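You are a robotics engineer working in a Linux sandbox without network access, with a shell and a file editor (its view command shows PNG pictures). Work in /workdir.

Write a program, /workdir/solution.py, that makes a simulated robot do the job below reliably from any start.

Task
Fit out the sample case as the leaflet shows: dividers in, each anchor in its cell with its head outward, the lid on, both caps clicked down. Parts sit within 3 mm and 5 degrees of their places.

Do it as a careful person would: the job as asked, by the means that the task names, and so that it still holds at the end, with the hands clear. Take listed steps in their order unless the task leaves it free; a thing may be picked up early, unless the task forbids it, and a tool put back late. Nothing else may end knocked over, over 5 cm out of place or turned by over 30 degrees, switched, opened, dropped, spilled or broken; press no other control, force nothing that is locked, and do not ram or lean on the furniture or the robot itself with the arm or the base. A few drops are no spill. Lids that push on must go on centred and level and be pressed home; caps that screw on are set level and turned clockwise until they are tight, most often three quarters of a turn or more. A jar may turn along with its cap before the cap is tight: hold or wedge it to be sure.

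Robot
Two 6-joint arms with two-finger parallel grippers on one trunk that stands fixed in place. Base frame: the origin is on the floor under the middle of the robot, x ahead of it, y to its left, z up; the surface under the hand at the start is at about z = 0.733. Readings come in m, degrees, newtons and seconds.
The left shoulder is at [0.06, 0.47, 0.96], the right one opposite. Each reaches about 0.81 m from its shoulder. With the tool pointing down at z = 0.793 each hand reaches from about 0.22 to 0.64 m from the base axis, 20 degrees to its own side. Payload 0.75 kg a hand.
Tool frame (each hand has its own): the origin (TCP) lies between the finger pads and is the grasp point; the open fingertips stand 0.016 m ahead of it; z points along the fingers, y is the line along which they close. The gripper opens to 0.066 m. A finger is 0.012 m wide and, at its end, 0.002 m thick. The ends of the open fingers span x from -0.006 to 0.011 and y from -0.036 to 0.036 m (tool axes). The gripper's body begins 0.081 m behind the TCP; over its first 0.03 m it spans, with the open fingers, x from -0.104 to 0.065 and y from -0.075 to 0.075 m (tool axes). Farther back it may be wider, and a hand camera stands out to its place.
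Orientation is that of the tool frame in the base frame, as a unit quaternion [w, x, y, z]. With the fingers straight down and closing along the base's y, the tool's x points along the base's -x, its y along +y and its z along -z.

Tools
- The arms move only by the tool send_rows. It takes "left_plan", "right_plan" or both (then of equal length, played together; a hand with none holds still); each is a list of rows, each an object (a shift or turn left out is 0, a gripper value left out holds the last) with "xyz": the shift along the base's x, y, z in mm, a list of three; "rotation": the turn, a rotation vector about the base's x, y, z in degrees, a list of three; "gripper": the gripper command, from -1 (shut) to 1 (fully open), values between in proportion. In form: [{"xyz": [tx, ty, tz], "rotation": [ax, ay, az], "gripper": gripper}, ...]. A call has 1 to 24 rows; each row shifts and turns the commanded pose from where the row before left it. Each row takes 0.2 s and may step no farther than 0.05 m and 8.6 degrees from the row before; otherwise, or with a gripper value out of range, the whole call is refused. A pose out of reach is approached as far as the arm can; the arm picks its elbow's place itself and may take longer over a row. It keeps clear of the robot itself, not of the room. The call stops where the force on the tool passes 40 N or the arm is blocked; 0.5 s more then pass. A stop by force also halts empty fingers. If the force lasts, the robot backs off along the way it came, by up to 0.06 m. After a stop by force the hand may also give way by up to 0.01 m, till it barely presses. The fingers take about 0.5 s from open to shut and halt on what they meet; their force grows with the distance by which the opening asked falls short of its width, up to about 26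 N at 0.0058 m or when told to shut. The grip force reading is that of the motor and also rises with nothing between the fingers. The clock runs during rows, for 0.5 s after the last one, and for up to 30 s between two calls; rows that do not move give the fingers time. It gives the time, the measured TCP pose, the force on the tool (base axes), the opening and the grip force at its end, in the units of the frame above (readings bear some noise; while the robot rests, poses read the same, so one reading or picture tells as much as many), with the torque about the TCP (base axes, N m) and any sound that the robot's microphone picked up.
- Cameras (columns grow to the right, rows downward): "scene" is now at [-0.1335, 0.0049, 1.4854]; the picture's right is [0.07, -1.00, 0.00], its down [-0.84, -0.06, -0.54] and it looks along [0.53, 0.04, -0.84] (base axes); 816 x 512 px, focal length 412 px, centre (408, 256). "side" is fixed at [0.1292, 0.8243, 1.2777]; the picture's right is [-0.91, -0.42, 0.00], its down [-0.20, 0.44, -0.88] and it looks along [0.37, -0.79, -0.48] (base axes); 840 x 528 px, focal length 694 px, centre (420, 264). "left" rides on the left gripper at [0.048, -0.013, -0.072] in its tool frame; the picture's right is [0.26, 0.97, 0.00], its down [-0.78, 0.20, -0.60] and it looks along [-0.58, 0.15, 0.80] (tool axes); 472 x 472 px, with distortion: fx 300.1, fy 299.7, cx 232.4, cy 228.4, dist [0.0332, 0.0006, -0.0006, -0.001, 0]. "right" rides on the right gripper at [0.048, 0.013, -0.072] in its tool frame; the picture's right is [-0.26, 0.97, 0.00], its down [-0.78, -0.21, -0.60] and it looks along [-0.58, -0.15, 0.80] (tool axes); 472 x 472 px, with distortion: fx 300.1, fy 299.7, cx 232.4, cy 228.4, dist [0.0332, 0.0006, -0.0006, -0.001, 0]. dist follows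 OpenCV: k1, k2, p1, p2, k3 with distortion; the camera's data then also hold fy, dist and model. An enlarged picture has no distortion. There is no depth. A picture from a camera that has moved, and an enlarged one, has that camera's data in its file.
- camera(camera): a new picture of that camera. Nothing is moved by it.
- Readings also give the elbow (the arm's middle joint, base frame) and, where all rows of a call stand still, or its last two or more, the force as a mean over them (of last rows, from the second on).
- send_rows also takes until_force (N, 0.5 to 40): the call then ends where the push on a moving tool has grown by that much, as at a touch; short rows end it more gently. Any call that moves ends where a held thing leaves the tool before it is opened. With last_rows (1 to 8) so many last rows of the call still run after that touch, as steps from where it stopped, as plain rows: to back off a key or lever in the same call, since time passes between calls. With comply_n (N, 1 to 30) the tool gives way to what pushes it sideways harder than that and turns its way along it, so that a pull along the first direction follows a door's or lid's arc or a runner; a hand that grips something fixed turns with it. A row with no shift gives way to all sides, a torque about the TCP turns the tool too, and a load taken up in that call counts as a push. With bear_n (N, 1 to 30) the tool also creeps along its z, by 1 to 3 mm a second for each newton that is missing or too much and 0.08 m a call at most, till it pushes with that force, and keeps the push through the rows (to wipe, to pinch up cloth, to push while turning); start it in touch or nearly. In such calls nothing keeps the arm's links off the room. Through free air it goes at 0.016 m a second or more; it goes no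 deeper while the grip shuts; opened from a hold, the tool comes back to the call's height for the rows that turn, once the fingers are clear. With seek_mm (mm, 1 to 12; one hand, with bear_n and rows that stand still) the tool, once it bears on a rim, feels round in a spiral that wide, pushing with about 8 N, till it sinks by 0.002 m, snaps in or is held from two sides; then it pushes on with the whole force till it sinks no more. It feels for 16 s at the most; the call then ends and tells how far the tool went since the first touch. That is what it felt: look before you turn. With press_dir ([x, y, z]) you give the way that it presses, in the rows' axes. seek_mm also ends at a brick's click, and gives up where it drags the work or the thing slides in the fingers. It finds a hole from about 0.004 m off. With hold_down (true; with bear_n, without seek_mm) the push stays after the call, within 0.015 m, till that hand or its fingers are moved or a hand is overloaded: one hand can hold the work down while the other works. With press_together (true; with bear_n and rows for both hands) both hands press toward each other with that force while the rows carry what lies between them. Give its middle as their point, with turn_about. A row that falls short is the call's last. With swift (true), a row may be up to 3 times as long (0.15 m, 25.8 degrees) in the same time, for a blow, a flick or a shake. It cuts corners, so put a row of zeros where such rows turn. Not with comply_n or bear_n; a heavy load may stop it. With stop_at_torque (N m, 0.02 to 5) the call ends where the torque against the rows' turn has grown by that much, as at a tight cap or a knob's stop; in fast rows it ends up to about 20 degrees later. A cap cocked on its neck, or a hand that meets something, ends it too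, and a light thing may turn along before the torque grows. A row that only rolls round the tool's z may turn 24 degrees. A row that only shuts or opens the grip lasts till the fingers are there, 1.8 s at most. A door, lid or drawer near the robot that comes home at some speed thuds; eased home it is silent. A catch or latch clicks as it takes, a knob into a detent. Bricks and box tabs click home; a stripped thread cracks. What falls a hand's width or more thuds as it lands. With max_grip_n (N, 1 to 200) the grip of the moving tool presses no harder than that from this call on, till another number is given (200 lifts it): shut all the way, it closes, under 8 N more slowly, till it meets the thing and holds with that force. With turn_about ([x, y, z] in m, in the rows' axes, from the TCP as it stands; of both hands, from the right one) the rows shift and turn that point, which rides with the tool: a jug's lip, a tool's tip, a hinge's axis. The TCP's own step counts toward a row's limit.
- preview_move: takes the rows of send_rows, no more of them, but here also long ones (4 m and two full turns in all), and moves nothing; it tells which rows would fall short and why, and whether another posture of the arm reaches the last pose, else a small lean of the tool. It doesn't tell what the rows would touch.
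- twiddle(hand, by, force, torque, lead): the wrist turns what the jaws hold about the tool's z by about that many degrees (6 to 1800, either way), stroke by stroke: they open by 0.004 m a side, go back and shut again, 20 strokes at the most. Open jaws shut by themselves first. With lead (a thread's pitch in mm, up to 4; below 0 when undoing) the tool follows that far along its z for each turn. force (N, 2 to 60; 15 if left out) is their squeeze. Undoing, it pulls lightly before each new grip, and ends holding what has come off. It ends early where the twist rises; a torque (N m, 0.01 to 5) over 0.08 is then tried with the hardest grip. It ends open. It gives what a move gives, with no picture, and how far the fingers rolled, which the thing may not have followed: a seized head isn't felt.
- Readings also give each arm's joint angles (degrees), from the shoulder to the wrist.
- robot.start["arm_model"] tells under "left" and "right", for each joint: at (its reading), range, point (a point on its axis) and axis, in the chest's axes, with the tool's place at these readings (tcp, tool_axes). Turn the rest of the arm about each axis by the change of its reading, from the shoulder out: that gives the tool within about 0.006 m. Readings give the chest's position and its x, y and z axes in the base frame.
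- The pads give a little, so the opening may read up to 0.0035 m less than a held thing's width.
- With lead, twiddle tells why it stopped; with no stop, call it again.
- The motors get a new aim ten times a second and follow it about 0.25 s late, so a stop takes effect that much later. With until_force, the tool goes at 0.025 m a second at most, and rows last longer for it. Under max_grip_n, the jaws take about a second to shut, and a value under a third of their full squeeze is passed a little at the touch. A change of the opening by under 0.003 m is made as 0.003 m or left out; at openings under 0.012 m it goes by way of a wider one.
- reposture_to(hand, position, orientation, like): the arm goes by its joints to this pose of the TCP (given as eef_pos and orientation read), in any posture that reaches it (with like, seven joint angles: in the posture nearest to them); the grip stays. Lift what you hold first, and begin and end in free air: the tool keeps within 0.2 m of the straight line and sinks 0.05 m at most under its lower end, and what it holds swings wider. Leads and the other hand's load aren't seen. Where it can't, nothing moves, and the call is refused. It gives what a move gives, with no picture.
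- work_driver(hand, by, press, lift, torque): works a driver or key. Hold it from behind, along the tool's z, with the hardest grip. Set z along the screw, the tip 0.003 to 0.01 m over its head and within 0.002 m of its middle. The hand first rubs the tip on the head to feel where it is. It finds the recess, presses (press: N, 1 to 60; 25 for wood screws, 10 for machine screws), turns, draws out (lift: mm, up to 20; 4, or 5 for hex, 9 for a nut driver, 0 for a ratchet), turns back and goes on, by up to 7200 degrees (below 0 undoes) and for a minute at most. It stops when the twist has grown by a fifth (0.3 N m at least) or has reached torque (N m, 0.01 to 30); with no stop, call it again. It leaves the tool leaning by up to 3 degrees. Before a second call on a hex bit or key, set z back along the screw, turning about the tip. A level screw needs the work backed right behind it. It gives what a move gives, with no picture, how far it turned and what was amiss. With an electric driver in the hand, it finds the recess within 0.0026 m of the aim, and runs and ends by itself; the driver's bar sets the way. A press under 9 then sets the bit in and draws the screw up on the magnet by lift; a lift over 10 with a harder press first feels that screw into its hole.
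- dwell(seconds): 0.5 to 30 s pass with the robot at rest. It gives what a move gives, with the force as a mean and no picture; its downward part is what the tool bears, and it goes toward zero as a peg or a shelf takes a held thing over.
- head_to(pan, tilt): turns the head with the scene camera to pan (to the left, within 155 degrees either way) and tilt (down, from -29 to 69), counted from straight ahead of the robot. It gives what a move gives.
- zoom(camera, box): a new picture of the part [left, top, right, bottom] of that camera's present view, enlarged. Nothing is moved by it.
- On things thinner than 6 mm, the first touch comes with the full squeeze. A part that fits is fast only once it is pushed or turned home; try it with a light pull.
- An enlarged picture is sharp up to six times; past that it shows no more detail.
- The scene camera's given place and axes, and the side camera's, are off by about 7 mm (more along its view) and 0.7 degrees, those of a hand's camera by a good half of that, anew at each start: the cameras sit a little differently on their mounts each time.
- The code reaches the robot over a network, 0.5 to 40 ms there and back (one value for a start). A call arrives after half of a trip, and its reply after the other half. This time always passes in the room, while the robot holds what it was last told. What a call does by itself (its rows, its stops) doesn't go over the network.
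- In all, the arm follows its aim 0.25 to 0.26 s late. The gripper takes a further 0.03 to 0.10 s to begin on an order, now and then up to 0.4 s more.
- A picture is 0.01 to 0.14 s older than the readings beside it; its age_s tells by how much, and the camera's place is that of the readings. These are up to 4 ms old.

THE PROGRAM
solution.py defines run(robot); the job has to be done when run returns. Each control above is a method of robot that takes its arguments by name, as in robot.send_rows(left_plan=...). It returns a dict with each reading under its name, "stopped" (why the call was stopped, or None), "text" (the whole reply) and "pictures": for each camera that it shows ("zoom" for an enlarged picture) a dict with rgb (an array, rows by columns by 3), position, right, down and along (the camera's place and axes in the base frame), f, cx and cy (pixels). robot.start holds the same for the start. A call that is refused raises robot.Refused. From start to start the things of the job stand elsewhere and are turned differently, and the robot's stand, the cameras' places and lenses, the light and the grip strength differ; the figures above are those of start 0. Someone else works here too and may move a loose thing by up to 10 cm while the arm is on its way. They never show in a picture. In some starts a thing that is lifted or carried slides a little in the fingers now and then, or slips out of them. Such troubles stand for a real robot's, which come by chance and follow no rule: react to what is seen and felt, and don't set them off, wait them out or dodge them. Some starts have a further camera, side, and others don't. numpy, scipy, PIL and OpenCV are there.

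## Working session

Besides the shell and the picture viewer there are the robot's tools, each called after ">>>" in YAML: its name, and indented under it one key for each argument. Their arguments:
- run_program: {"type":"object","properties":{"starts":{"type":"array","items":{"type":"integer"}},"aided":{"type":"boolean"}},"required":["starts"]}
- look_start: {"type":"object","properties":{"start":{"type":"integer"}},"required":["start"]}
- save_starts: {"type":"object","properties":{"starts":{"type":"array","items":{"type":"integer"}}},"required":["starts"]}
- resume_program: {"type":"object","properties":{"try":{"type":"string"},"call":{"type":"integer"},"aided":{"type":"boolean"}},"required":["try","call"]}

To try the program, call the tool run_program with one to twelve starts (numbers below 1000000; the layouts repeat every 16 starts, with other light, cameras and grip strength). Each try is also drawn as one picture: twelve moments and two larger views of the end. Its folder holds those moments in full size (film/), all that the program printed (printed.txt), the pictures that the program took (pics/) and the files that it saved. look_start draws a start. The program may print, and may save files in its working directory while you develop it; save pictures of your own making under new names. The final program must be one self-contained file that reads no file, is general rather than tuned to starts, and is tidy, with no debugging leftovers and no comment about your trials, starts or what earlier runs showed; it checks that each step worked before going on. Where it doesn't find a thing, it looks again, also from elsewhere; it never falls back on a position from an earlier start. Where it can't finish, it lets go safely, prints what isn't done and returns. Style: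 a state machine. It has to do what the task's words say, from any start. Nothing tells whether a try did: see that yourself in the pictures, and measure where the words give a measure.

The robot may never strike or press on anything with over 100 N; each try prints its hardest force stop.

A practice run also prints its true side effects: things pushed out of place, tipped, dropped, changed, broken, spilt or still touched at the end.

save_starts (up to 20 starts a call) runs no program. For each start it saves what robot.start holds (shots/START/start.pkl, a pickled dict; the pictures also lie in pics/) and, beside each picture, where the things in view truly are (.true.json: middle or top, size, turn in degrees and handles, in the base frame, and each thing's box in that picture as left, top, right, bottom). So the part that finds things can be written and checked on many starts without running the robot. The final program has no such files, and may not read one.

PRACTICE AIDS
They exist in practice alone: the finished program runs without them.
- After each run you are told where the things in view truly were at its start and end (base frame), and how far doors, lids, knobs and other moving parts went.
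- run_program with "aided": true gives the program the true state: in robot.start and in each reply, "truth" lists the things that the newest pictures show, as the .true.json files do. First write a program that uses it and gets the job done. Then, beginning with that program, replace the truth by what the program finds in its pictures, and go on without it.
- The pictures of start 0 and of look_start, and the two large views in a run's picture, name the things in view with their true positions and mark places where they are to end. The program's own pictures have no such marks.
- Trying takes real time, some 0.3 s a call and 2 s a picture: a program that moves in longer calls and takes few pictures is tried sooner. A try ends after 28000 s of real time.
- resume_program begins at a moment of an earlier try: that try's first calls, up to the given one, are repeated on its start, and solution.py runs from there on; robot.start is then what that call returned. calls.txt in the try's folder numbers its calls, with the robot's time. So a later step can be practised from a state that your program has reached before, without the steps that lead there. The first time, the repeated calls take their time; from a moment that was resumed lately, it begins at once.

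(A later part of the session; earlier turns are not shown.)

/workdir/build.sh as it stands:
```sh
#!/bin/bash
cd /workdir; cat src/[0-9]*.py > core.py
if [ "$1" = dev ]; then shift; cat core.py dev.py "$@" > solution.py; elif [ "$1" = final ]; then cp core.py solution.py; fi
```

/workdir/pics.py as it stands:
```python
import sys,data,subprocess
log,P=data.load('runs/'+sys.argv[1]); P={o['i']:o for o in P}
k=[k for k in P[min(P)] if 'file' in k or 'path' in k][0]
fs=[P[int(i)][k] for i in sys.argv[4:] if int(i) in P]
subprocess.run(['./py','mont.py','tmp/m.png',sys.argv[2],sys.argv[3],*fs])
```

```bash
cd /workdir && ./py pics.py 041_start137 3 0.7 618 619 620 && cp tmp/m.png tmp/m1.png && ./py pics.py 041_start140 3 0.7 148 153 154 && cp tmp/m.png tmp/m2.png && ./py pics.py 041_start147 3 0.7 179 180 181 && ./py - <<'EOF'
import cv2,numpy as np
ims=[cv2.imread('tmp/%s.png'%n) for n in ('m1','m2','m')]; w=max(i.shape[1] for i in ims)
cv2.imwrite('tmp/m.png',np.vstack([cv2.copyMakeBorder(i,0,0,0,w-i.shape[1],0) for i in ims]))
EOF
sed -n '/    def look(/,/    def follow/p' src/80_bench.py; grep -n "    def " src/80_bench.py | cut -c1-90; grep -B22 "held back" runs/041_start147/printed.txt | head -13 | cut -c1-170
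```

```text
    def look(self, arm, part=None):
        """Measures the hand, the part that it holds or is about to take, and what lies around them."""
        around = arm.hand.pose[:3, 3] if part is None else part.middle()
        at_case = part is not None and norm(around - self.case.middle()) < 170
        views = [arm.view()] + (self.case_views([other for other in self.arms if other is not arm]) if at_case else
                                [self.close_up(apply(shift(*around[:2], 30), patch(130, 200)))])
        free = {other: other.play for other in self.scenery()}
        free.update({view.camera.parent: HAND_PLAY for view in views if view.camera is not self.camera})
        if not self.locate_hand(arm, views[0]) and part is None:
            raise Setback(f"the {arm.side} camera does not see what it should")
        if part is not None:
            if part is arm.held:
                fit = self.refit(part, arm.grip, views, spread(3, 0.4, 3, 1, 4, 0.5), SLIDES, SLIPS)
                free[arm.grip], free[part] = spread(1, 0.3, 1, 0.5, 1, 0.3), part.twist
            elif part.parent is self.case:
                fit = self.refit_in_case(part, views)
            else:
                fit = self.refit(part, part, views, part.play * 6, part.strays)
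            if fit.share() < 0.4:
                raise Setback(f"the {part.name} is not where it was")
        fit = Fit(views, self.found(), self.bodies(), free, 3)
        for each in self.arms:
            if each.hand in free:
                each.seen_at(fit.covariance(each.hand) if fit.share(camera=each.camera) > 0.4 else None)
        return fit

    def search(self, arm):
        """Looks for missing things with the camera of a hand."""
        view = arm.view()
        self.locate_hand(arm, view)
        overview = Overview([view])
        self.table = overview.table = overview.table | self.table
        self.find_missing(overview)



12:    def __init__(self, link, arms):
28:    def found(self):
31:    def scenery(self):
34:    def group(self, part):
38:    def free_seats(self, part):
42:    def bodies(self):
45:    def close_up(self, points):
48:    def case_views(self, arms):
61:    def survey(self):
71:    def confirm(self, parts, views):
79:    def inspect(self, closely=False):
97:    def read_label(self, views):
116:    def find_in_case(self, part, views):
124:    def refit_in_case(self, part, views):
137:    def find_missing(self, overview):
153:    def level(self, overview):
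163:    def try_poses(self, part, poses, views):
178:    def find(self, part, overview):
194:    def find_anchors(self, anchors, overview):
213:    def locate_hand(self, arm, view, depth=200, lost=False):
231:    def refit(self, part, frame, views, play, guesses, far_guesses=()):
245:    def follow(self, part, view):
260:    def look(self, arm, part=None):
286:    def search(self, arm):
 149  233   gap 36 -> 35.9 0.1
 150  235   go [561. 415.  52.] miss [-0.7  0.3 -2.3  0.2 -0.   0.2]
 152  235 look l first cap 0.95 0.92 0.00 0.98 1.00 0.00 dh [ 0.1 -0.1  0.3 -0.1 -0.1  0. ]
 152  235 LAID first cap [-0.2 -0.6 -0.  -0.  -0.   0. ]
 154  244   go [290. 520. 300.] miss [ 0.8 -0.5  3.   0.1 -0.6  0.1]
 163  244 SURVEY missing [] case [529. -37.] -91 True -91.0
 163  244 SLIDE left [-45. -92.  34.] 11 [(529.0, -37.0, -91), (353.0, 30.0, -91)]
 164  249   go [291. 520. 303.] miss [ 0.3 -0.6 -3.3 -0.3  0.6 -0.1]
 166  255   go [438.   9.  66.] miss [ 2.4  0.6  2.2 -0.2 -0.4  0.2]
 169  255 look l case 0.97 0.97 0.85 0.98 0.97 0.97 dh [ 0.1  1.1 -0.6  0.2  0.8 -0.1]
 170  258   go [438.   9.  58.] miss [-0.5  3.2 -9.4  0.6  0.5  0.2]
 171  260   go [438.   9.  58.] miss [1.3 0.8 0.1 0.  0.1 0.2]
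 174  260 look l case 0.98 0.97 0.85 0.98 0.97 0.97 dh [ 0.1 -0.3 -0.3 -0.   0.1 -0.1]
```

View /workdir/tmp/m.png

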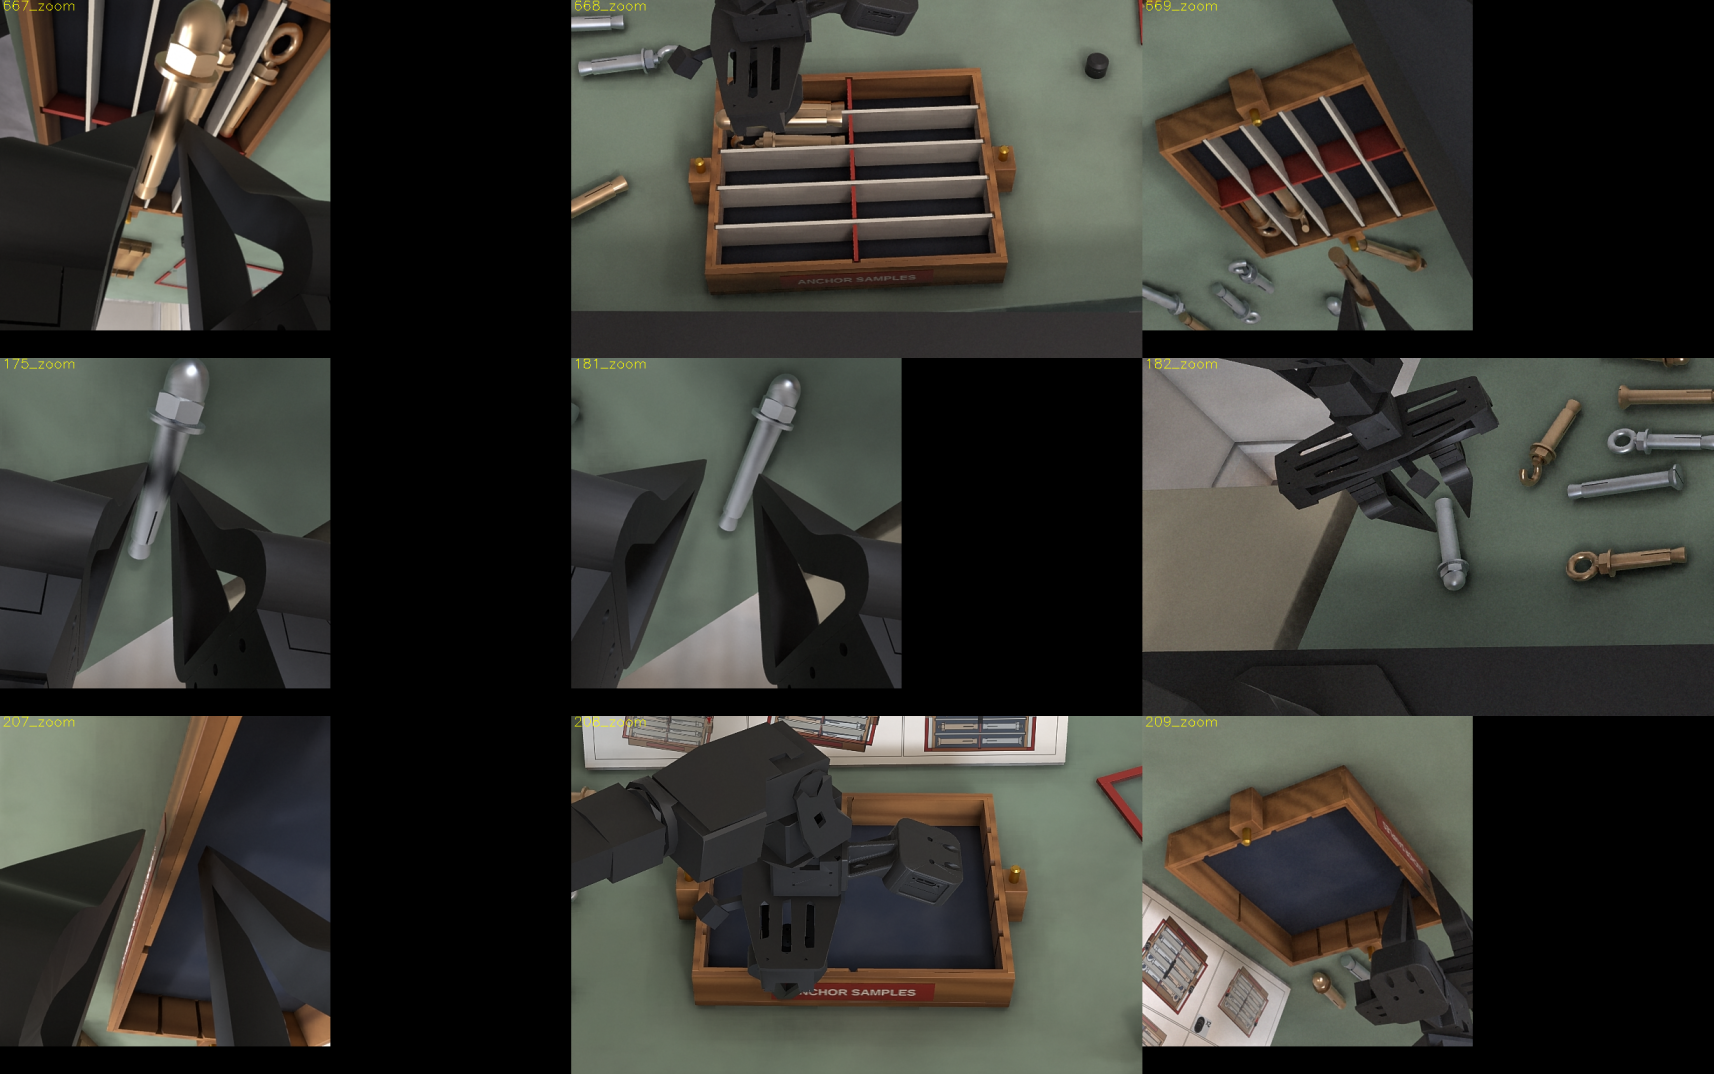

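```bash
cd /workdir && while pgrep -f t19.py >/dev/null; do sleep 5; done; cut -c1-200 tmp/t19.out | tail -40
```

```text
0 case [491 -75] -92 -> [353  20] -82 str 571 + + + + + right [84 92] -38/0 11; 5s
    gold hook:-4/34(0,0) gold dome:-24/29(8,7) silver ho:-12/34(3,4) aside[second ca [631  25] -50/0 1.0>[480 220]] 9s
1 case [556  63] -90 -> [353  30] -90 str 572 + + + left [ 12 -92] 12/0 11; 4s
    cross div:0/0(0,8) aside[gold hook [481 272] -6/-24 0.3>[500 250]] gold hook:9/34(0,0) aside[silver ho [573 316] 6/24 0.0>[520 320]] silver ho:18/-34(0,0) 7s
2 case [ 574 -131] 11 -> [377  30] 91 str 586 + + + + right [-114   43] 0/0 11; 4s
    aside[gold hook [531 381] 4/-19 0.1>[390 310]] gold hook:12/-34(0,0) aside[gold coun [712 140] -10/39 1.1>[540 380]] gold coun:11/0(2,10) aside[silver ho [606 124] 4/-29 0.2>[540 370]] silver ho:4
3 case [526 -31] -90 -> [353  40] -90 str 571 + + + left [-47 -92] -12/0 11; 4s
    aside[gold hook [439 231] -4/24 0.2>[300 440]] gold hook:-24/34(6,9) aside[silver ho [526 232] -4/24 0.1>[490 240]] silver ho:12/-34(1,1) 8s
4 case [560 -30] 99 -> [385  30] 89 str 593 + + + + left [77 92] -12/0 11; 6s
    aside[gold hook [411 449] 4/-4 0.0>[390 430]] gold hook:12/-34(0,0) aside[gold dome [755 363] 10/39 0.6>[550 470]] gold coun:-34/0(5,4) aside[silver ho [602 201] -4/24 0.0>[520 300]] silver ho:12/
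5 case [500   8] -89 -> [353  30] -89 str 571 + + + + left [-17 -92] -12/0 11; 5s
    cross div:0/0(0,8) aside[gold hook [482 226] 16/24 0.2>[360 360]] gold hook:-21/-34(6,0) aside[silver ho [534 232] 0/24 0.0>[490 240]] silver ho:18/-34(1,0) 9s
6 case [486  87] -74 -> [353  30] -84 str 571 + + left [-21  92] -25/0 11; 4s
    aside[gold eye  [244 415] 4/-14 0.0>[320 560]] aside[gold hook [405 308] 4/-24 0.0>[390 270]] gold hook:-21/-34(10,0) aside[silver ho [463 339] 5/29 0.0>[440 350]] silver ho:18/-34(1,0) silver do:
7 case [550   0] 84 -> [353  20] 94 str 574 + + + + right [-21  92] -25/0 11; 5s
    aside[gold hook [454 219] 6/24 0.2>[450 250]] gold hook:-12/34(1,0) gold dome:11/-29(1,2) aside[silver ho [564 214] 4/-24 0.1>[490 240]] silver ho:4/-34(0,0) 9s
8 case [511  41] -102 -> [353  20] -82 str 571 + + right [ 58 -92] 12/0 11; 4s
    aside[gold hook [404 297] 4/-29 0.0>[440 270]] gold hook:-2/-34(0,0) aside[silver ho [500 308] 0/24 0.1>[480 290]] silver ho:-12/34(4,4) 7s
9 case [465  15] -87 -> [353  30] -87 str 568 + + + right [-10 -92] 25/0 11; 3s
    aside[gold hook [418 238] -4/24 0.0>[380 270]] gold hook:-4/34(0,0) aside[silver ho [474 224] 0/24 0.0>[470 250]] silver ho:4/-34(0,6) silver co:10/29(0,0) first cap:-24/0(8,0) 7s
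10 case [486   1] -97 -> [353  30] -87 str 569 + + right [ 17 -92] -12/0 11; 11s
    aside[gold hook [480 234] 11/24 0.2>[370 420]] gold hook:9/34(0,0) gold dome:11/-29(6,0) aside[silver ho [560 198] 0/-24 0.0>[490 240]] silver ho:18/-34(6,0) silver st:11/29(0,0) aside[first cap [
11 case [544 -30] -90 -> [377  40] -90 str 586 + + + + right [-40 -92] 25/0 11; 3s
    cross div:0/0(0,8) aside[gold hook [541 421] 4/-14 0.0>[540 450]] gold hook:-4/34(1,1) aside[silver ho [596 175] 4/-24 0.0>[540 390]] silver ho:-12/34(2,5) silver st:-3/-29(8,4) 7s
12 case [455 -34] -92 -> [353  20] -82 str 572 + + + + + right [81 92] -25/0 11; 6s
    gold hook:-4/34(0,0) aside[silver ho [509 194] 0/29 0.0>[450 230]] silver ho:4/-34(0,7) 9s
13 case [597  30] -79 -> [377  40] -89 str 586 + + + left [-30 -92] 25/0 11; 4s
    cross div:0/0(0,8) aside[gold hook [521 273] 22/24 0.3>[380 460]] gold hook:-4/34(0,1) gold dome:11/-29(2,1) aside[silver ho [571 256] 0/-24 0.0>[510 280]] silver ho:12/-34(0,3) silver st:11/29(0,
14 case [444  20] -93 -> [353  20] -83 str 572 + + right [ 28 -92] 12/0 11; 4s
    aside[gold hook [435 238] -4/24 0.2>[460 230]] gold hook:12/-34(0,6) aside[silver ho [506 302] 0/24 0.0>[480 300]] silver ho:4/-34(0,7) aside[first cap [615 -18] -44/0 0.9>[ 450 -180]] first cap:-
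15 case [488  74] 4 -> [361  50] 34 str 588 right [-114  -74] 12/0 11; 2s
    cross div:0/0(0,9) aside[gold hook [452 252] 6/24 0.0>[450 540]] gold hook:-4/34(0,0) gold dome:11/-29(0,0) gold coun:2/0(0,9) aside[silver ho [499 266] 0/24 0.2>[470 270]] silver ho:-21/-34(5,0) 
```

```bash
cd /workdir && grep -ciE "setback|fail|error" tmp/t19.out; ./build.sh dev tmp/common.py; cp -r src tmp/src_047
```

```text
0
```

>>> run_program:
  starts: [136,140,144,148,149,150,151,153,154,155,157,162]
  aided: true

```text
start 136: the program ran to its end; ended at 1595 s after 1161 calls; force stops 0; side effects: none; picture: runs/047_start136/film.png
truly, at the start (base frame, m): wooden sample case middle [0.515, 0.044, 0.755], turned -102.0 degrees; red cross divider middle [0.281, -0.273, 0.754], turned -92.0 degrees; white long divider middle [0.307, -0.274, 0.754], turned -92.0 degrees; white long divider middle [0.333, -0.275, 0.754], turned -92.0 degrees; white long divider middle [0.359, -0.276, 0.754], turned -92.0 degrees; white long divider middle [0.385, -0.277, 0.754], turned -92.0 degrees; gold countersunk anchor middle [0.483, 0.467, 0.74], turned 77.0 degrees; gold stud anchor middle [0.356, 0.262, 0.74], turned 82.0 degrees; gold dome anchor middle [0.567, 0.452, 0.74], turned -105.0 degrees; gold hook anchor middle [0.406, 0.3, 0.741], turned 89.0 degrees; gold eye anchor middle [0.317, 0.439, 0.741], turned 93.0 degrees; silver countersunk anchor middle [0.374, 0.473, 0.74], turned -86.0 degrees; silver stud anchor middle [0.594, 0.284, 0.74], turned 80.0 degrees; silver dome anchor middle [0.306, 0.299, 0.74], turned -90.0 degrees; silver hook anchor middle [0.501, 0.309, 0.741], turned -74.0 degrees; silver eye anchor middle [0.421, 0.431,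 0.741], turned 91.0 degrees
truly, at the end (base frame, m): wooden sample case middle [0.36, 0.035, 0.755], turned -92.0 degrees; red cross divider middle [0.36, 0.035, 0.751], turned -2.0 degrees; white long divider middle [0.305, 0.036, 0.751], turned -92.0 degrees; white long divider middle [0.342, 0.036, 0.751], turned -92.0 degrees; white long divider middle [0.377, 0.034, 0.751], turned -92.0 degrees; white long divider middle [0.414, 0.033, 0.751], turned -92.0 degrees; gold countersunk anchor middle [0.289, 0.092, 0.746], turned 30.0 degrees; gold stud anchor middle [0.324, 0.09, 0.747], turned 91.0 degrees; gold dome anchor middle [0.362, 0.091, 0.747], turned 100.0 degrees; gold hook anchor middle [0.398, 0.088, 0.747], turned -2.0 degrees; gold eye anchor middle [0.432, 0.089, 0.748], turned 52.0 degrees; silver countersunk anchor middle [0.286, -0.018, 0.746], turned -113.0 degrees; silver stud anchor middle [0.322, -0.019, 0.747], turned -77.0 degrees; silver dome anchor middle [0.358, -0.021, 0.747], turned -84.0 degrees; silver hook anchor middle [0.393, -0.022, 0.747], turned 177.0 degrees; silver eye anchor middle [0.429, -0.024, 0.748], turned -66.0 degrees

start 140: the program ran to its end; ended at 1838 s after 1258 calls; force stops 0; side effects: none; picture: runs/047_start140/film.png
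truly, at the start (base frame, m): wooden sample case middle [0.446, -0.032, 0.75], turned -92.0 degrees; red cross divider middle [0.282, -0.378, 0.748], turned -90.0 degrees; white long divider middle [0.308, -0.378, 0.748], turned -90.0 degrees; white long divider middle [0.334, -0.377, 0.748], turned -90.0 degrees; white long divider middle [0.36, -0.377, 0.748], turned -90.0 degrees; white long divider middle [0.386, -0.377, 0.748], turned -90.0 degrees; gold countersunk anchor middle [0.478, 0.313, 0.734], turned 92.0 degrees; gold stud anchor middle [0.319, 0.189, 0.735], turned 97.0 degrees; gold dome anchor middle [0.534, 0.353, 0.735], turned -102.0 degrees; gold hook anchor middle [0.392, 0.178, 0.736], turned 75.0 degrees; gold eye anchor middle [0.298, 0.319, 0.736], turned 99.0 degrees; silver countersunk anchor middle [0.377, 0.337, 0.734], turned -83.0 degrees; silver stud anchor middle [0.544, 0.231, 0.735], turned 94.0 degrees; silver dome anchor middle [0.251, 0.121, 0.735], turned -89.0 degrees; silver hook anchor middle [0.498, 0.196, 0.736], turned -86.0 degrees; silver eye anchor middle [0.423, 0.314, 0.736], turned 92.0 degrees
truly, at the end (base frame, m): wooden sample case middle [0.362, 0.038, 0.75], turned -93.0 degrees; red cross divider middle [0.362, 0.038, 0.745], turned -3.0 degrees; white long divider middle [0.307, 0.04, 0.745], turned -93.0 degrees; white long divider middle [0.343, 0.038, 0.745], turned -93.0 degrees; white long divider middle [0.379, 0.037, 0.745], turned -93.0 degrees; white long divider middle [0.416, 0.035, 0.745], turned -93.0 degrees; gold countersunk anchor middle [0.293, 0.096, 0.741], turned 96.0 degrees; gold stud anchor middle [0.329, 0.093, 0.741], turned 113.0 degrees; gold dome anchor middle [0.364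, 0.092, 0.741], turned 59.0 degrees; gold hook anchor middle [0.4, 0.092, 0.742], turned -2.0 degrees; gold eye anchor middle [0.435, 0.09, 0.742], turned 66.0 degrees; silver countersunk anchor middle [0.287, -0.015, 0.741], turned -140.0 degrees; silver stud anchor middle [0.323, -0.016, 0.741], turned -92.0 degrees; silver dome anchor middle [0.362, -0.017, 0.741], turned -9.0 degrees; silver hook anchor middle [0.395, -0.019, 0.742], turned 177.0 degrees; silver eye anchor middle [0.432, -0.021, 0.742], turned -145.0 degrees

start 144: the program ran to its end; ended at 848 s after 685 calls; force stops 0; side effects: none; picture: runs/047_start144/film.png
truly, at the start (base frame, m): wooden sample case middle [0.49, -0.068, 0.753], turned -92.0 degrees; red cross divider middle [0.301, -0.331, 0.751], turned -108.0 degrees; white long divider middle [0.326, -0.339, 0.751], turned -108.0 degrees; white long divider middle [0.35, -0.347, 0.751], turned -108.0 degrees; white long divider middle [0.375, -0.355, 0.751], turned -108.0 degrees; white long divider middle [0.4, -0.364, 0.751], turned -108.0 degrees; gold countersunk anchor middle [0.51, 0.313, 0.737], turned 81.0 degrees; gold stud anchor middle [0.335, 0.17, 0.738], turned 117.0 degrees; gold dome anchor middle [0.705, 0.206, 0.738], turned -52.0 degrees; gold hook anchor middle [0.431, 0.142, 0.739], turned 107.0 degrees; gold eye anchor middle [0.298, 0.288, 0.739], turned 82.0 degrees; silver countersunk anchor middle [0.401, 0.326, 0.737], turned -91.0 degrees; silver stud anchor middle [0.6, 0.149, 0.738], turned 95.0 degrees; silver dome anchor middle [0.299, 0.05, 0.738], turned -111.0 degrees; silver hook anchor middle [0.503, 0.166, 0.739], turned -87.0 degrees; silver eye anchor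 middle [0.45, 0.301, 0.739], turned 87.0 degrees
truly, at the end (base frame, m): wooden sample case middle [0.342, 0.035, 0.753], turned -91.0 degrees; red cross divider middle [0.342, 0.034, 0.748], turned 179.0 degrees; white long divider middle [0.288, 0.036, 0.748], turned -91.0 degrees; white long divider middle [0.323, 0.035, 0.748], turned -91.0 degrees; white long divider middle [0.36, 0.034, 0.748], turned -91.0 degrees; white long divider middle [0.395, 0.033, 0.748], turned -91.0 degrees; gold countersunk anchor middle [0.51, 0.313, 0.737], turned 81.0 degrees; gold stud anchor middle [0.328, 0.411, 0.738], turned 118.0 degrees; gold dome anchor middle [0.705, 0.206, 0.738], turned -52.0 degrees; gold hook anchor middle [0.434, 0.421, 0.738], turned 80.0 degrees; gold eye anchor middle [0.298, 0.288, 0.739], turned 82.0 degrees; silver countersunk anchor middle [0.401, 0.326, 0.737], turned -91.0 degrees; silver stud anchor middle [0.6, 0.149, 0.738], turned 95.0 degrees; silver dome anchor middle [0.344, 0.501, 0.738], turned 168.0 degrees; silver hook anchor middle [0.546, 0.456, 0.739], turned -113.0 degrees; silver eye anchor middle [0.45, 0.301, 0.739], turned 87.0 degrees

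start 148: the program ran to its end; ended at 1826 s after 1213 calls; force stops 0; side effects: none; picture: runs/047_start148/film.png
truly, at the start (base frame, m): wooden sample case middle [0.548, -0.027, 0.764], turned 100.0 degrees; red cross divider middle [0.389, -0.324, 0.762], turned -96.0 degrees; white long divider middle [0.415, -0.327, 0.762], turned -96.0 degrees; white long divider middle [0.441, -0.33, 0.762], turned -96.0 degrees; white long divider middle [0.467, -0.332, 0.762], turned -96.0 degrees; white long divider middle [0.493, -0.335, 0.762], turned -96.0 degrees; gold countersunk anchor middle [0.573, 0.355, 0.748], turned 80.0 degrees; gold stud anchor middle [0.47, 0.222, 0.749], turned 98.0 degrees; gold dome anchor middle [0.739, 0.365, 0.749], turned -124.0 degrees; gold hook anchor middle [0.523, 0.196, 0.75], turned 90.0 degrees; gold eye anchor middle [0.352, 0.313, 0.75], turned 88.0 degrees; silver countersunk anchor middle [0.448, 0.385, 0.748], turned -98.0 degrees; silver stud anchor middle [0.666, 0.197, 0.749], turned 95.0 degrees; silver dome anchor middle [0.377, 0.14, 0.749], turned -85.0 degrees; silver hook anchor middle [0.588, 0.203, 0.75], turned -103.0 degrees; silver eye anchor middle [0.5, 0.374, 0.75], turned 90.0 degrees
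truly, at the end (base frame, m): wooden sample case middle [0.4, -0.091, 0.764], turned 70.0 degrees; red cross divider middle [0.4, -0.091, 0.759], turned 160.0 degrees; white long divider middle [0.35, -0.072, 0.759], turned -111.0 degrees; white long divider middle [0.384, -0.085, 0.759], turned -110.0 degrees; white long divider middle [0.417, -0.097, 0.759], turned -110.0 degrees; white long divider middle [0.451, -0.11, 0.759], turned -110.0 degrees; gold countersunk anchor middle [0.448, -0.169, 0.755], turned -26.0 degrees; gold stud anchor middle [0.415, -0.155, 0.755], turned 166.0 degrees; gold dome anchor middle [0.386, -0.143, 0.755], turned 167.0 degrees; gold hook anchor middle [0.348, -0.13, 0.756], turned 160.0 degrees; gold eye anchor middle [0.314, -0.119, 0.756], turned -145.0 degrees; silver countersunk anchor middle [0.448, 0.385, 0.748], turned -98.0 degrees; silver stud anchor middle [0.666, 0.197, 0.749], turned 95.0 degrees; silver dome anchor middle [0.387, 0.442, 0.749], turned -85.0 degrees; silver hook anchor middle [0.368, 0.55, 0.749], turned -103.0 degrees; silver eye anchor middle [0.353, -0.015, 0.756], turned 69.0 degrees

start 149: the program ran to its end; ended at 1689 s after 1223 calls; force stops 0; side effects: none; picture: runs/047_start149/film.png
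truly, at the start (base frame, m): wooden sample case middle [0.495, 0.01, 0.749], turned -89.0 degrees; red cross divider middle [0.309, -0.305, 0.748], turned -87.0 degrees; white long divider middle [0.335, -0.304, 0.748], turned -87.0 degrees; white long divider middle [0.361, -0.303, 0.748], turned -87.0 degrees; white long divider middle [0.387, -0.301, 0.748], turned -87.0 degrees; white long divider middle [0.413, -0.3, 0.748], turned -87.0 degrees; gold countersunk anchor middle [0.537, 0.35, 0.734], turned 99.0 degrees; gold stud anchor middle [0.402, 0.216, 0.735], turned 81.0 degrees; gold dome anchor middle [0.587, 0.365, 0.735], turned -90.0 degrees; gold hook anchor middle [0.475, 0.229, 0.736], turned 89.0 degrees; gold eye anchor middle [0.33, 0.405, 0.736], turned 89.0 degrees; silver countersunk anchor middle [0.419, 0.413, 0.734], turned -92.0 degrees; silver stud anchor middle [0.581, 0.219, 0.735], turned 98.0 degrees; silver dome anchor middle [0.347, 0.147, 0.735], turned -87.0 degrees; silver hook anchor middle [0.527, 0.234, 0.736], turned -90.0 degrees; silver eye anchor middle [0.47, 0.364, 0.736], turned 87.0 degrees
truly, at the end (base frame, m): wooden sample case middle [0.36, 0.043, 0.749], turned -89.0 degrees; red cross divider middle [0.36, 0.043, 0.745], turned 1.0 degrees; white long divider middle [0.306, 0.042, 0.745], turned -89.0 degrees; white long divider middle [0.342, 0.042, 0.745], turned -89.0 degrees; white long divider middle [0.378, 0.043, 0.745], turned -89.0 degrees; white long divider middle [0.414, 0.043, 0.745], turned -89.0 degrees; gold countersunk anchor middle [0.288, 0.096, 0.74], turned 98.0 degrees; gold stud anchor middle [0.324, 0.098, 0.741], turned 95.0 degrees; gold dome anchor middle [0.358, 0.097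, 0.741], turned 88.0 degrees; gold hook anchor middle [0.396, 0.098, 0.741], turned 1.0 degrees; gold eye anchor middle [0.432, 0.099, 0.742], turned 116.0 degrees; silver countersunk anchor middle [0.289, -0.014, 0.74], turned -89.0 degrees; silver stud anchor middle [0.323, -0.013, 0.741], turned -4.0 degrees; silver dome anchor middle [0.361, -0.013, 0.741], turned -93.0 degrees; silver hook anchor middle [0.397, -0.012, 0.741], turned -179.0 degrees; silver eye anchor middle [0.433, -0.012, 0.742], turned -102.0 degrees

start 150: the program ran to its end; ended at 1629 s after 1204 calls; force stops 0; side effects: none; picture: runs/047_start150/film.png
truly, at the start (base frame, m): wooden sample case middle [0.491, 0.087, 0.748], turned -74.0 degrees; red cross divider middle [0.297, -0.243, 0.747], turned -86.0 degrees; white long divider middle [0.323, -0.241, 0.747], turned -86.0 degrees; white long divider middle [0.349, -0.24, 0.747], turned -86.0 degrees; white long divider middle [0.375, -0.238, 0.747], turned -86.0 degrees; white long divider middle [0.401, -0.236, 0.747], turned -86.0 degrees; gold countersunk anchor middle [0.452, 0.466, 0.733], turned 100.0 degrees; gold stud anchor middle [0.341, 0.303, 0.733], turned 68.0 degrees; gold dome anchor middle [0.58, 0.409, 0.733], turned -83.0 degrees; gold hook anchor middle [0.41, 0.308, 0.734], turned 97.0 degrees; gold eye anchor middle [0.249, 0.415, 0.734], turned 99.0 degrees; silver countersunk anchor middle [0.319, 0.458, 0.733], turned -81.0 degrees; silver stud anchor middle [0.539, 0.311, 0.733], turned 95.0 degrees; silver dome anchor middle [0.267, 0.291, 0.733], turned -87.0 degrees; silver hook anchor middle [0.468, 0.338, 0.734], turned -75.0 degrees; silver eye anchor middle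 [0.376, 0.43, 0.734], turned 88.0 degrees
truly, at the end (base frame, m): wooden sample case middle [0.355, 0.036, 0.748], turned -95.0 degrees; red cross divider middle [0.355, 0.036, 0.744], turned -5.0 degrees; white long divider middle [0.301, 0.04, 0.744], turned -95.0 degrees; white long divider middle [0.337, 0.037, 0.744], turned -95.0 degrees; white long divider middle [0.373, 0.035, 0.744], turned -95.0 degrees; white long divider middle [0.409, 0.031, 0.744], turned -95.0 degrees; gold countersunk anchor middle [0.289, 0.097, 0.739], turned 101.0 degrees; gold stud anchor middle [0.324, 0.094, 0.74], turned 116.0 degrees; gold dome anchor middle [0.36, 0.091, 0.739], turned 86.0 degrees; gold hook anchor middle [0.396, 0.088, 0.74], turned -5.0 degrees; gold eye anchor middle [0.43, 0.086, 0.741], turned 46.0 degrees; silver countersunk anchor middle [0.279, -0.015, 0.739], turned -95.0 degrees; silver stud anchor middle [0.313, -0.016, 0.74], turned -25.0 degrees; silver dome anchor middle [0.351, -0.02, 0.74], turned -12.0 degrees; silver hook anchor middle [0.386, -0.022, 0.74], turned 175.0 degrees; silver eye anchor middle [0.421, -0.027, 0.741], turned -53.0 degrees

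start 151: the program ran to its end; ended at 1861 s after 1330 calls; force stops 0; side effects: none; picture: runs/047_start151/film.png
truly, at the start (base frame, m): wooden sample case middle [0.551, -0.008, 0.753], turned 84.0 degrees; red cross divider middle [0.251, -0.327, 0.751], turned -100.0 degrees; white long divider middle [0.276, -0.332, 0.751], turned -100.0 degrees; white long divider middle [0.302, -0.337, 0.751], turned -100.0 degrees; white long divider middle [0.327, -0.341, 0.751], turned -100.0 degrees; white long divider middle [0.353, -0.346, 0.751], turned -100.0 degrees; gold countersunk anchor middle [0.556, 0.351, 0.737], turned 73.0 degrees; gold stud anchor middle [0.403, 0.199, 0.738], turned 84.0 degrees; gold dome anchor middle [0.672, 0.346, 0.738], turned -112.0 degrees; gold hook anchor middle [0.458, 0.212, 0.739], turned 86.0 degrees; gold eye anchor middle [0.33, 0.272, 0.739], turned 107.0 degrees; silver countersunk anchor middle [0.434, 0.336, 0.737], turned -113.0 degrees; silver stud anchor middle [0.644, 0.21, 0.738], turned 63.0 degrees; silver dome anchor middle [0.326, 0.153, 0.738], turned -73.0 degrees; silver hook anchor middle [0.568, 0.205, 0.739], turned -86.0 degrees; silver eye anchor middle [0.497, 0.359, 0.739], turned 80.0 degrees
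truly, at the end (base frame, m): wooden sample case middle [0.346, -0.065, 0.753], turned 88.0 degrees; red cross divider middle [0.346, -0.065, 0.748], turned -2.0 degrees; white long divider middle [0.292, -0.063, 0.748], turned 88.0 degrees; white long divider middle [0.328, -0.065, 0.748], turned -92.0 degrees; white long divider middle [0.364, -0.065, 0.748], turned -92.0 degrees; white long divider middle [0.401, -0.066, 0.748], turned -92.0 degrees; gold countersunk anchor middle [0.417, -0.122, 0.744], turned -135.0 degrees; gold stud anchor middle [0.381, -0.12, 0.744], turned -40.0 degrees; gold dome anchor middle [0.344, -0.119, 0.744], turned -174.0 degrees; gold hook anchor middle [0.308, -0.118, 0.745], turned 179.0 degrees; gold eye anchor middle [0.272, -0.117, 0.745], turned -62.0 degrees; silver countersunk anchor middle [0.419, -0.01, 0.743], turned 88.0 degrees; silver stud anchor middle [0.385, -0.011, 0.744], turned 173.0 degrees; silver dome anchor middle [0.346, -0.01, 0.744], turned 25.0 degrees; silver hook anchor middle [0.312, -0.008, 0.745], turned -1.0 degrees; silver eye anchor middle [0.277, -0.007, 0.745], turned 124.0 degrees

start 153: the program ran to its end; ended at 1765 s after 1237 calls; force stops 0; side effects: none; picture: runs/047_start153/film.png
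truly, at the start (base frame, m): wooden sample case middle [0.464, 0.019, 0.749], turned -87.0 degrees; red cross divider middle [0.295, -0.313, 0.748], turned -91.0 degrees; white long divider middle [0.321, -0.313, 0.748], turned -91.0 degrees; white long divider middle [0.347, -0.314, 0.748], turned -91.0 degrees; white long divider middle [0.373, -0.314, 0.748], turned -91.0 degrees; white long divider middle [0.399, -0.314, 0.748], turned -91.0 degrees; gold countersunk anchor middle [0.588, 0.348, 0.734], turned 99.0 degrees; gold stud anchor middle [0.342, 0.225, 0.734], turned 96.0 degrees; gold dome anchor middle [0.655, 0.364, 0.734], turned -95.0 degrees; gold hook anchor middle [0.416, 0.243, 0.735], turned 97.0 degrees; gold eye anchor middle [0.339, 0.366, 0.735], turned 91.0 degrees; silver countersunk anchor middle [0.229, 0.305, 0.734], turned -90.0 degrees; silver stud anchor middle [0.6, 0.221, 0.734], turned 114.0 degrees; silver dome anchor middle [0.291, 0.203, 0.734], turned -81.0 degrees; silver hook anchor middle [0.472, 0.228, 0.735], turned -85.0 degrees; silver eye anchor middle [0.518, 0.295, 0.735], turned 97.0 degrees
truly, at the end (base frame, m): wooden sample case middle [0.36, 0.019, 0.749], turned -87.0 degrees; red cross divider middle [0.359, 0.019, 0.745], turned -177.0 degrees; white long divider middle [0.306, 0.016, 0.745], turned -87.0 degrees; white long divider middle [0.341, 0.018, 0.745], turned -87.0 degrees; white long divider middle [0.377, 0.02, 0.745], turned -87.0 degrees; white long divider middle [0.413, 0.021, 0.745], turned -87.0 degrees; gold countersunk anchor middle [0.285, 0.069, 0.74], turned 135.0 degrees; gold stud anchor middle [0.321, 0.07, 0.741], turned 152.0 degrees; gold dome anchor middle [0.357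, 0.072, 0.741], turned 10.0 degrees; gold hook anchor middle [0.392, 0.074, 0.741], turned 2.0 degrees; gold eye anchor middle [0.429, 0.075, 0.742], turned 150.0 degrees; silver countersunk anchor middle [0.29, -0.041, 0.74], turned -19.0 degrees; silver stud anchor middle [0.326, -0.038, 0.741], turned -121.0 degrees; silver dome anchor middle [0.363, -0.035, 0.741], turned -168.0 degrees; silver hook anchor middle [0.395, -0.034, 0.741], turned -178.0 degrees; silver eye anchor middle [0.434, -0.036, 0.742], turned -170.0 degrees

start 154: the program ran to its end; ended at 1662 s after 1232 calls; force stops 0; side effects: none; picture: runs/047_start154/film.png
truly, at the start (base frame, m): wooden sample case middle [0.477, 0.011, 0.76], turned -97.0 degrees; red cross divider middle [0.252, -0.318, 0.759], turned -84.0 degrees; white long divider middle [0.278, -0.315, 0.759], turned -84.0 degrees; white long divider middle [0.304, -0.312, 0.759], turned -84.0 degrees; white long divider middle [0.329, -0.309, 0.759], turned -84.0 degrees; white long divider middle [0.355, -0.306, 0.759], turned -84.0 degrees; gold countersunk anchor middle [0.552, 0.37, 0.745], turned 97.0 degrees; gold stud anchor middle [0.297, 0.148, 0.745], turned 72.0 degrees; gold dome anchor middle [0.695, 0.27, 0.745], turned -76.0 degrees; gold hook anchor middle [0.47, 0.244, 0.746], turned 97.0 degrees; gold eye anchor middle [0.345, 0.419, 0.746], turned 80.0 degrees; silver countersunk anchor middle [0.443, 0.401, 0.745], turned -86.0 degrees; silver stud anchor middle [0.614, 0.208, 0.745], turned 62.0 degrees; silver dome anchor middle [0.332, 0.269, 0.745], turned -99.0 degrees; silver hook anchor middle [0.55, 0.207, 0.746], turned -98.0 degrees; silver eye anchor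 middle [0.494, 0.37, 0.746], turned 83.0 degrees
truly, at the end (base frame, m): wooden sample case middle [0.359, 0.029, 0.76], turned -87.0 degrees; red cross divider middle [0.36, 0.029, 0.756], turned 3.0 degrees; white long divider middle [0.305, 0.026, 0.756], turned -87.0 degrees; white long divider middle [0.341, 0.028, 0.756], turned -87.0 degrees; white long divider middle [0.377, 0.03, 0.756], turned -87.0 degrees; white long divider middle [0.414, 0.032, 0.756], turned -87.0 degrees; gold countersunk anchor middle [0.285, 0.081, 0.751], turned 155.0 degrees; gold stud anchor middle [0.321, 0.082, 0.752], turned 93.0 degrees; gold dome anchor middle [0.356, 0.084, 0.752], turned 10.0 degrees; gold hook anchor middle [0.392, 0.086, 0.752], turned 3.0 degrees; gold eye anchor middle [0.428, 0.089, 0.753], turned 103.0 degrees; silver countersunk anchor middle [0.29, -0.03, 0.751], turned -45.0 degrees; silver stud anchor middle [0.327, -0.029, 0.752], turned -4.0 degrees; silver dome anchor middle [0.363, -0.026, 0.752], turned -91.0 degrees; silver hook anchor middle [0.399, -0.025, 0.752], turned -177.0 degrees; silver eye anchor middle [0.434, -0.023, 0.753], turned -88.0 degrees

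start 155: the program ran to its end; ended at 1667 s after 1176 calls; force stops 0; side effects: none; picture: runs/047_start155/film.png
truly, at the start (base frame, m): wooden sample case middle [0.547, -0.031, 0.747], turned -91.0 degrees; red cross divider middle [0.345, -0.312, 0.745], turned -93.0 degrees; white long divider middle [0.371, -0.313, 0.745], turned -93.0 degrees; white long divider middle [0.397, -0.314, 0.745], turned -93.0 degrees; white long divider middle [0.423, -0.315, 0.745], turned -93.0 degrees; white long divider middle [0.449, -0.317, 0.745], turned -93.0 degrees; gold countersunk anchor middle [0.617, 0.301, 0.731], turned 89.0 degrees; gold stud anchor middle [0.479, 0.179, 0.732], turned 88.0 degrees; gold dome anchor middle [0.716, 0.284, 0.732], turned -96.0 degrees; gold hook anchor middle [0.547, 0.181, 0.733], turned 79.0 degrees; gold eye anchor middle [0.395, 0.332, 0.733], turned 88.0 degrees; silver countersunk anchor middle [0.477, 0.316, 0.731], turned -97.0 degrees; silver stud anchor middle [0.66, 0.188, 0.732], turned 97.0 degrees; silver dome anchor middle [0.403, 0.133, 0.732], turned -104.0 degrees; silver hook anchor middle [0.599, 0.173, 0.733], turned -93.0 degrees; silver eye anchor middle [0.552, 0.312, 0.733], turned 103.0 degrees
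truly, at the end (base frame, m): wooden sample case middle [0.372, 0.043, 0.747], turned -90.0 degrees; red cross divider middle [0.372, 0.043, 0.742], turned 0.0 degrees; white long divider middle [0.318, 0.043, 0.742], turned -90.0 degrees; white long divider middle [0.354, 0.043, 0.742], turned -90.0 degrees; white long divider middle [0.39, 0.043, 0.742], turned -90.0 degrees; white long divider middle [0.426, 0.043, 0.742], turned -90.0 degrees; gold countersunk anchor middle [0.301, 0.098, 0.738], turned 82.0 degrees; gold stud anchor middle [0.335, 0.099, 0.738], turned 39.0 degrees; gold dome anchor middle [0.373, 0.098, 0.738], turned 7.0 degrees; gold hook anchor middle [0.409, 0.098, 0.739], turned 0.0 degrees; gold eye anchor middle [0.442, 0.099, 0.739], turned 42.0 degrees; silver countersunk anchor middle [0.3, -0.013, 0.738], turned -89.0 degrees; silver stud anchor middle [0.334, -0.013, 0.738], turned -5.0 degrees; silver dome anchor middle [0.372, -0.013, 0.738], turned -106.0 degrees; silver hook anchor middle [0.408, -0.013, 0.739], turned 180.0 degrees; silver eye anchor middle [0.444, -0.013, 0.739], turned -102.0 degrees

start 157: the program ran to its end; ended at 1005 s after 642 calls; force stops 0; side effects: none; picture: runs/047_start157/film.png
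truly, at the start (base frame, m): wooden sample case middle [0.598, 0.027, 0.758], turned -80.0 degrees; red cross divider middle [0.375, -0.292, 0.757], turned -87.0 degrees; white long divider middle [0.401, -0.29, 0.757], turned -87.0 degrees; white long divider middle [0.427, -0.289, 0.757], turned -87.0 degrees; white long divider middle [0.453, -0.288, 0.757], turned -87.0 degrees; white long divider middle [0.479, -0.287, 0.757], turned -87.0 degrees; gold countersunk anchor middle [0.584, 0.389, 0.743], turned 93.0 degrees; gold stud anchor middle [0.47, 0.274, 0.743], turned 91.0 degrees; gold dome anchor middle [0.701, 0.324, 0.744], turned -69.0 degrees; gold hook anchor middle [0.524, 0.27, 0.744], turned 96.0 degrees; gold eye anchor middle [0.386, 0.396, 0.744], turned 111.0 degrees; silver countersunk anchor middle [0.444, 0.391, 0.743], turned -89.0 degrees; silver stud anchor middle [0.625, 0.266, 0.743], turned 89.0 degrees; silver dome anchor middle [0.408, 0.208, 0.744], turned -77.0 degrees; silver hook anchor middle [0.573, 0.252, 0.744], turned -89.0 degrees; silver eye anchor middle [0.517, 0.396, 0.744], turned 81.0 degrees
truly, at the end (base frame, m): wooden sample case middle [0.377, 0.02, 0.758], turned -80.0 degrees; red cross divider middle [0.377, 0.02, 0.754], turned -170.0 degrees; white long divider middle [0.324, 0.011, 0.754], turned -80.0 degrees; white long divider middle [0.359, 0.017, 0.754], turned -80.0 degrees; white long divider middle [0.44, -0.293, 0.754], turned -88.0 degrees; white long divider middle [0.481, -0.287, 0.757], turned -87.0 degrees; gold countersunk anchor middle [0.584, 0.389, 0.743], turned 93.0 degrees; gold stud anchor middle [0.47, 0.274, 0.743], turned 91.0 degrees; gold dome anchor middle [0.701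, 0.324, 0.744], turned -69.0 degrees; gold hook anchor middle [0.524, 0.27, 0.744], turned 96.0 degrees; gold eye anchor middle [0.386, 0.396, 0.744], turned 111.0 degrees; silver countersunk anchor middle [0.444, 0.391, 0.743], turned -89.0 degrees; silver stud anchor middle [0.625, 0.266, 0.743], turned 89.0 degrees; silver dome anchor middle [0.383, 0.26, 0.744], turned -47.0 degrees; silver hook anchor middle [0.573, 0.252, 0.744], turned -89.0 degrees; silver eye anchor middle [0.517, 0.396, 0.744], turned 81.0 degrees

start 162: the program ran to its end; ended at 977 s after 632 calls; force stops 0; side effects: none; picture: runs/047_start162/film.png
truly, at the start (base frame, m): wooden sample case middle [0.572, -0.122, 0.752], turned 11.0 degrees; red cross divider middle [0.324, -0.388, 0.75], turned -104.0 degrees; white long divider middle [0.349, -0.394, 0.75], turned -104.0 degrees; white long divider middle [0.374, -0.4, 0.75], turned -104.0 degrees; white long divider middle [0.4, -0.407, 0.75], turned -104.0 degrees; white long divider middle [0.425, -0.413, 0.75], turned -104.0 degrees; gold countersunk anchor middle [0.71, 0.149, 0.736], turned 82.0 degrees; gold stud anchor middle [0.467, 0.099, 0.737], turned 77.0 degrees; gold dome anchor middle [0.622, 0.296, 0.737], turned -80.0 degrees; gold hook anchor middle [0.537, 0.13, 0.738], turned 73.0 degrees; gold eye anchor middle [0.38, 0.29, 0.738], turned 79.0 degrees; silver countersunk anchor middle [0.476, 0.295, 0.736], turned -95.0 degrees; silver stud anchor middle [0.651, 0.12, 0.737], turned 91.0 degrees; silver dome anchor middle [0.394, 0.144, 0.737], turned -107.0 degrees; silver hook anchor middle [0.602, 0.132, 0.738], turned -97.0 degrees; silver eye anchor middle [0.53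, 0.279, 0.738], turned 68.0 degrees
truly, at the end (base frame, m): wooden sample case middle [0.379, 0.04, 0.752], turned 89.0 degrees; red cross divider middle [0.446, -0.195, 0.741], turned -18.0 degrees; white long divider middle [0.353, -0.392, 0.75], turned -106.0 degrees; white long divider middle [0.378, -0.4, 0.75], turned -106.0 degrees; white long divider middle [0.403, -0.407, 0.75], turned -106.0 degrees; white long divider middle [0.428, -0.414, 0.75], turned -106.0 degrees; gold countersunk anchor middle [0.71, 0.149, 0.736], turned 82.0 degrees; gold stud anchor middle [0.425, 0.416, 0.737], turned 46.0 degrees; gold dome anchor middle [0.622, 0.296, 0.737], turned -80.0 degrees; gold hook anchor middle [0.523, 0.376, 0.738], turned 79.0 degrees; gold eye anchor middle [0.38, 0.29, 0.738], turned 79.0 degrees; silver countersunk anchor middle [0.476, 0.295, 0.736], turned -95.0 degrees; silver stud anchor middle [0.651, 0.12, 0.737], turned 91.0 degrees; silver dome anchor middle [0.546, 0.455, 0.737], turned -17.0 degrees; silver hook anchor middle [0.602, 0.132, 0.738], turned -97.0 degrees; silver eye anchor middle [0.53, 0.279, 0.738], turned 68.0 degrees
```

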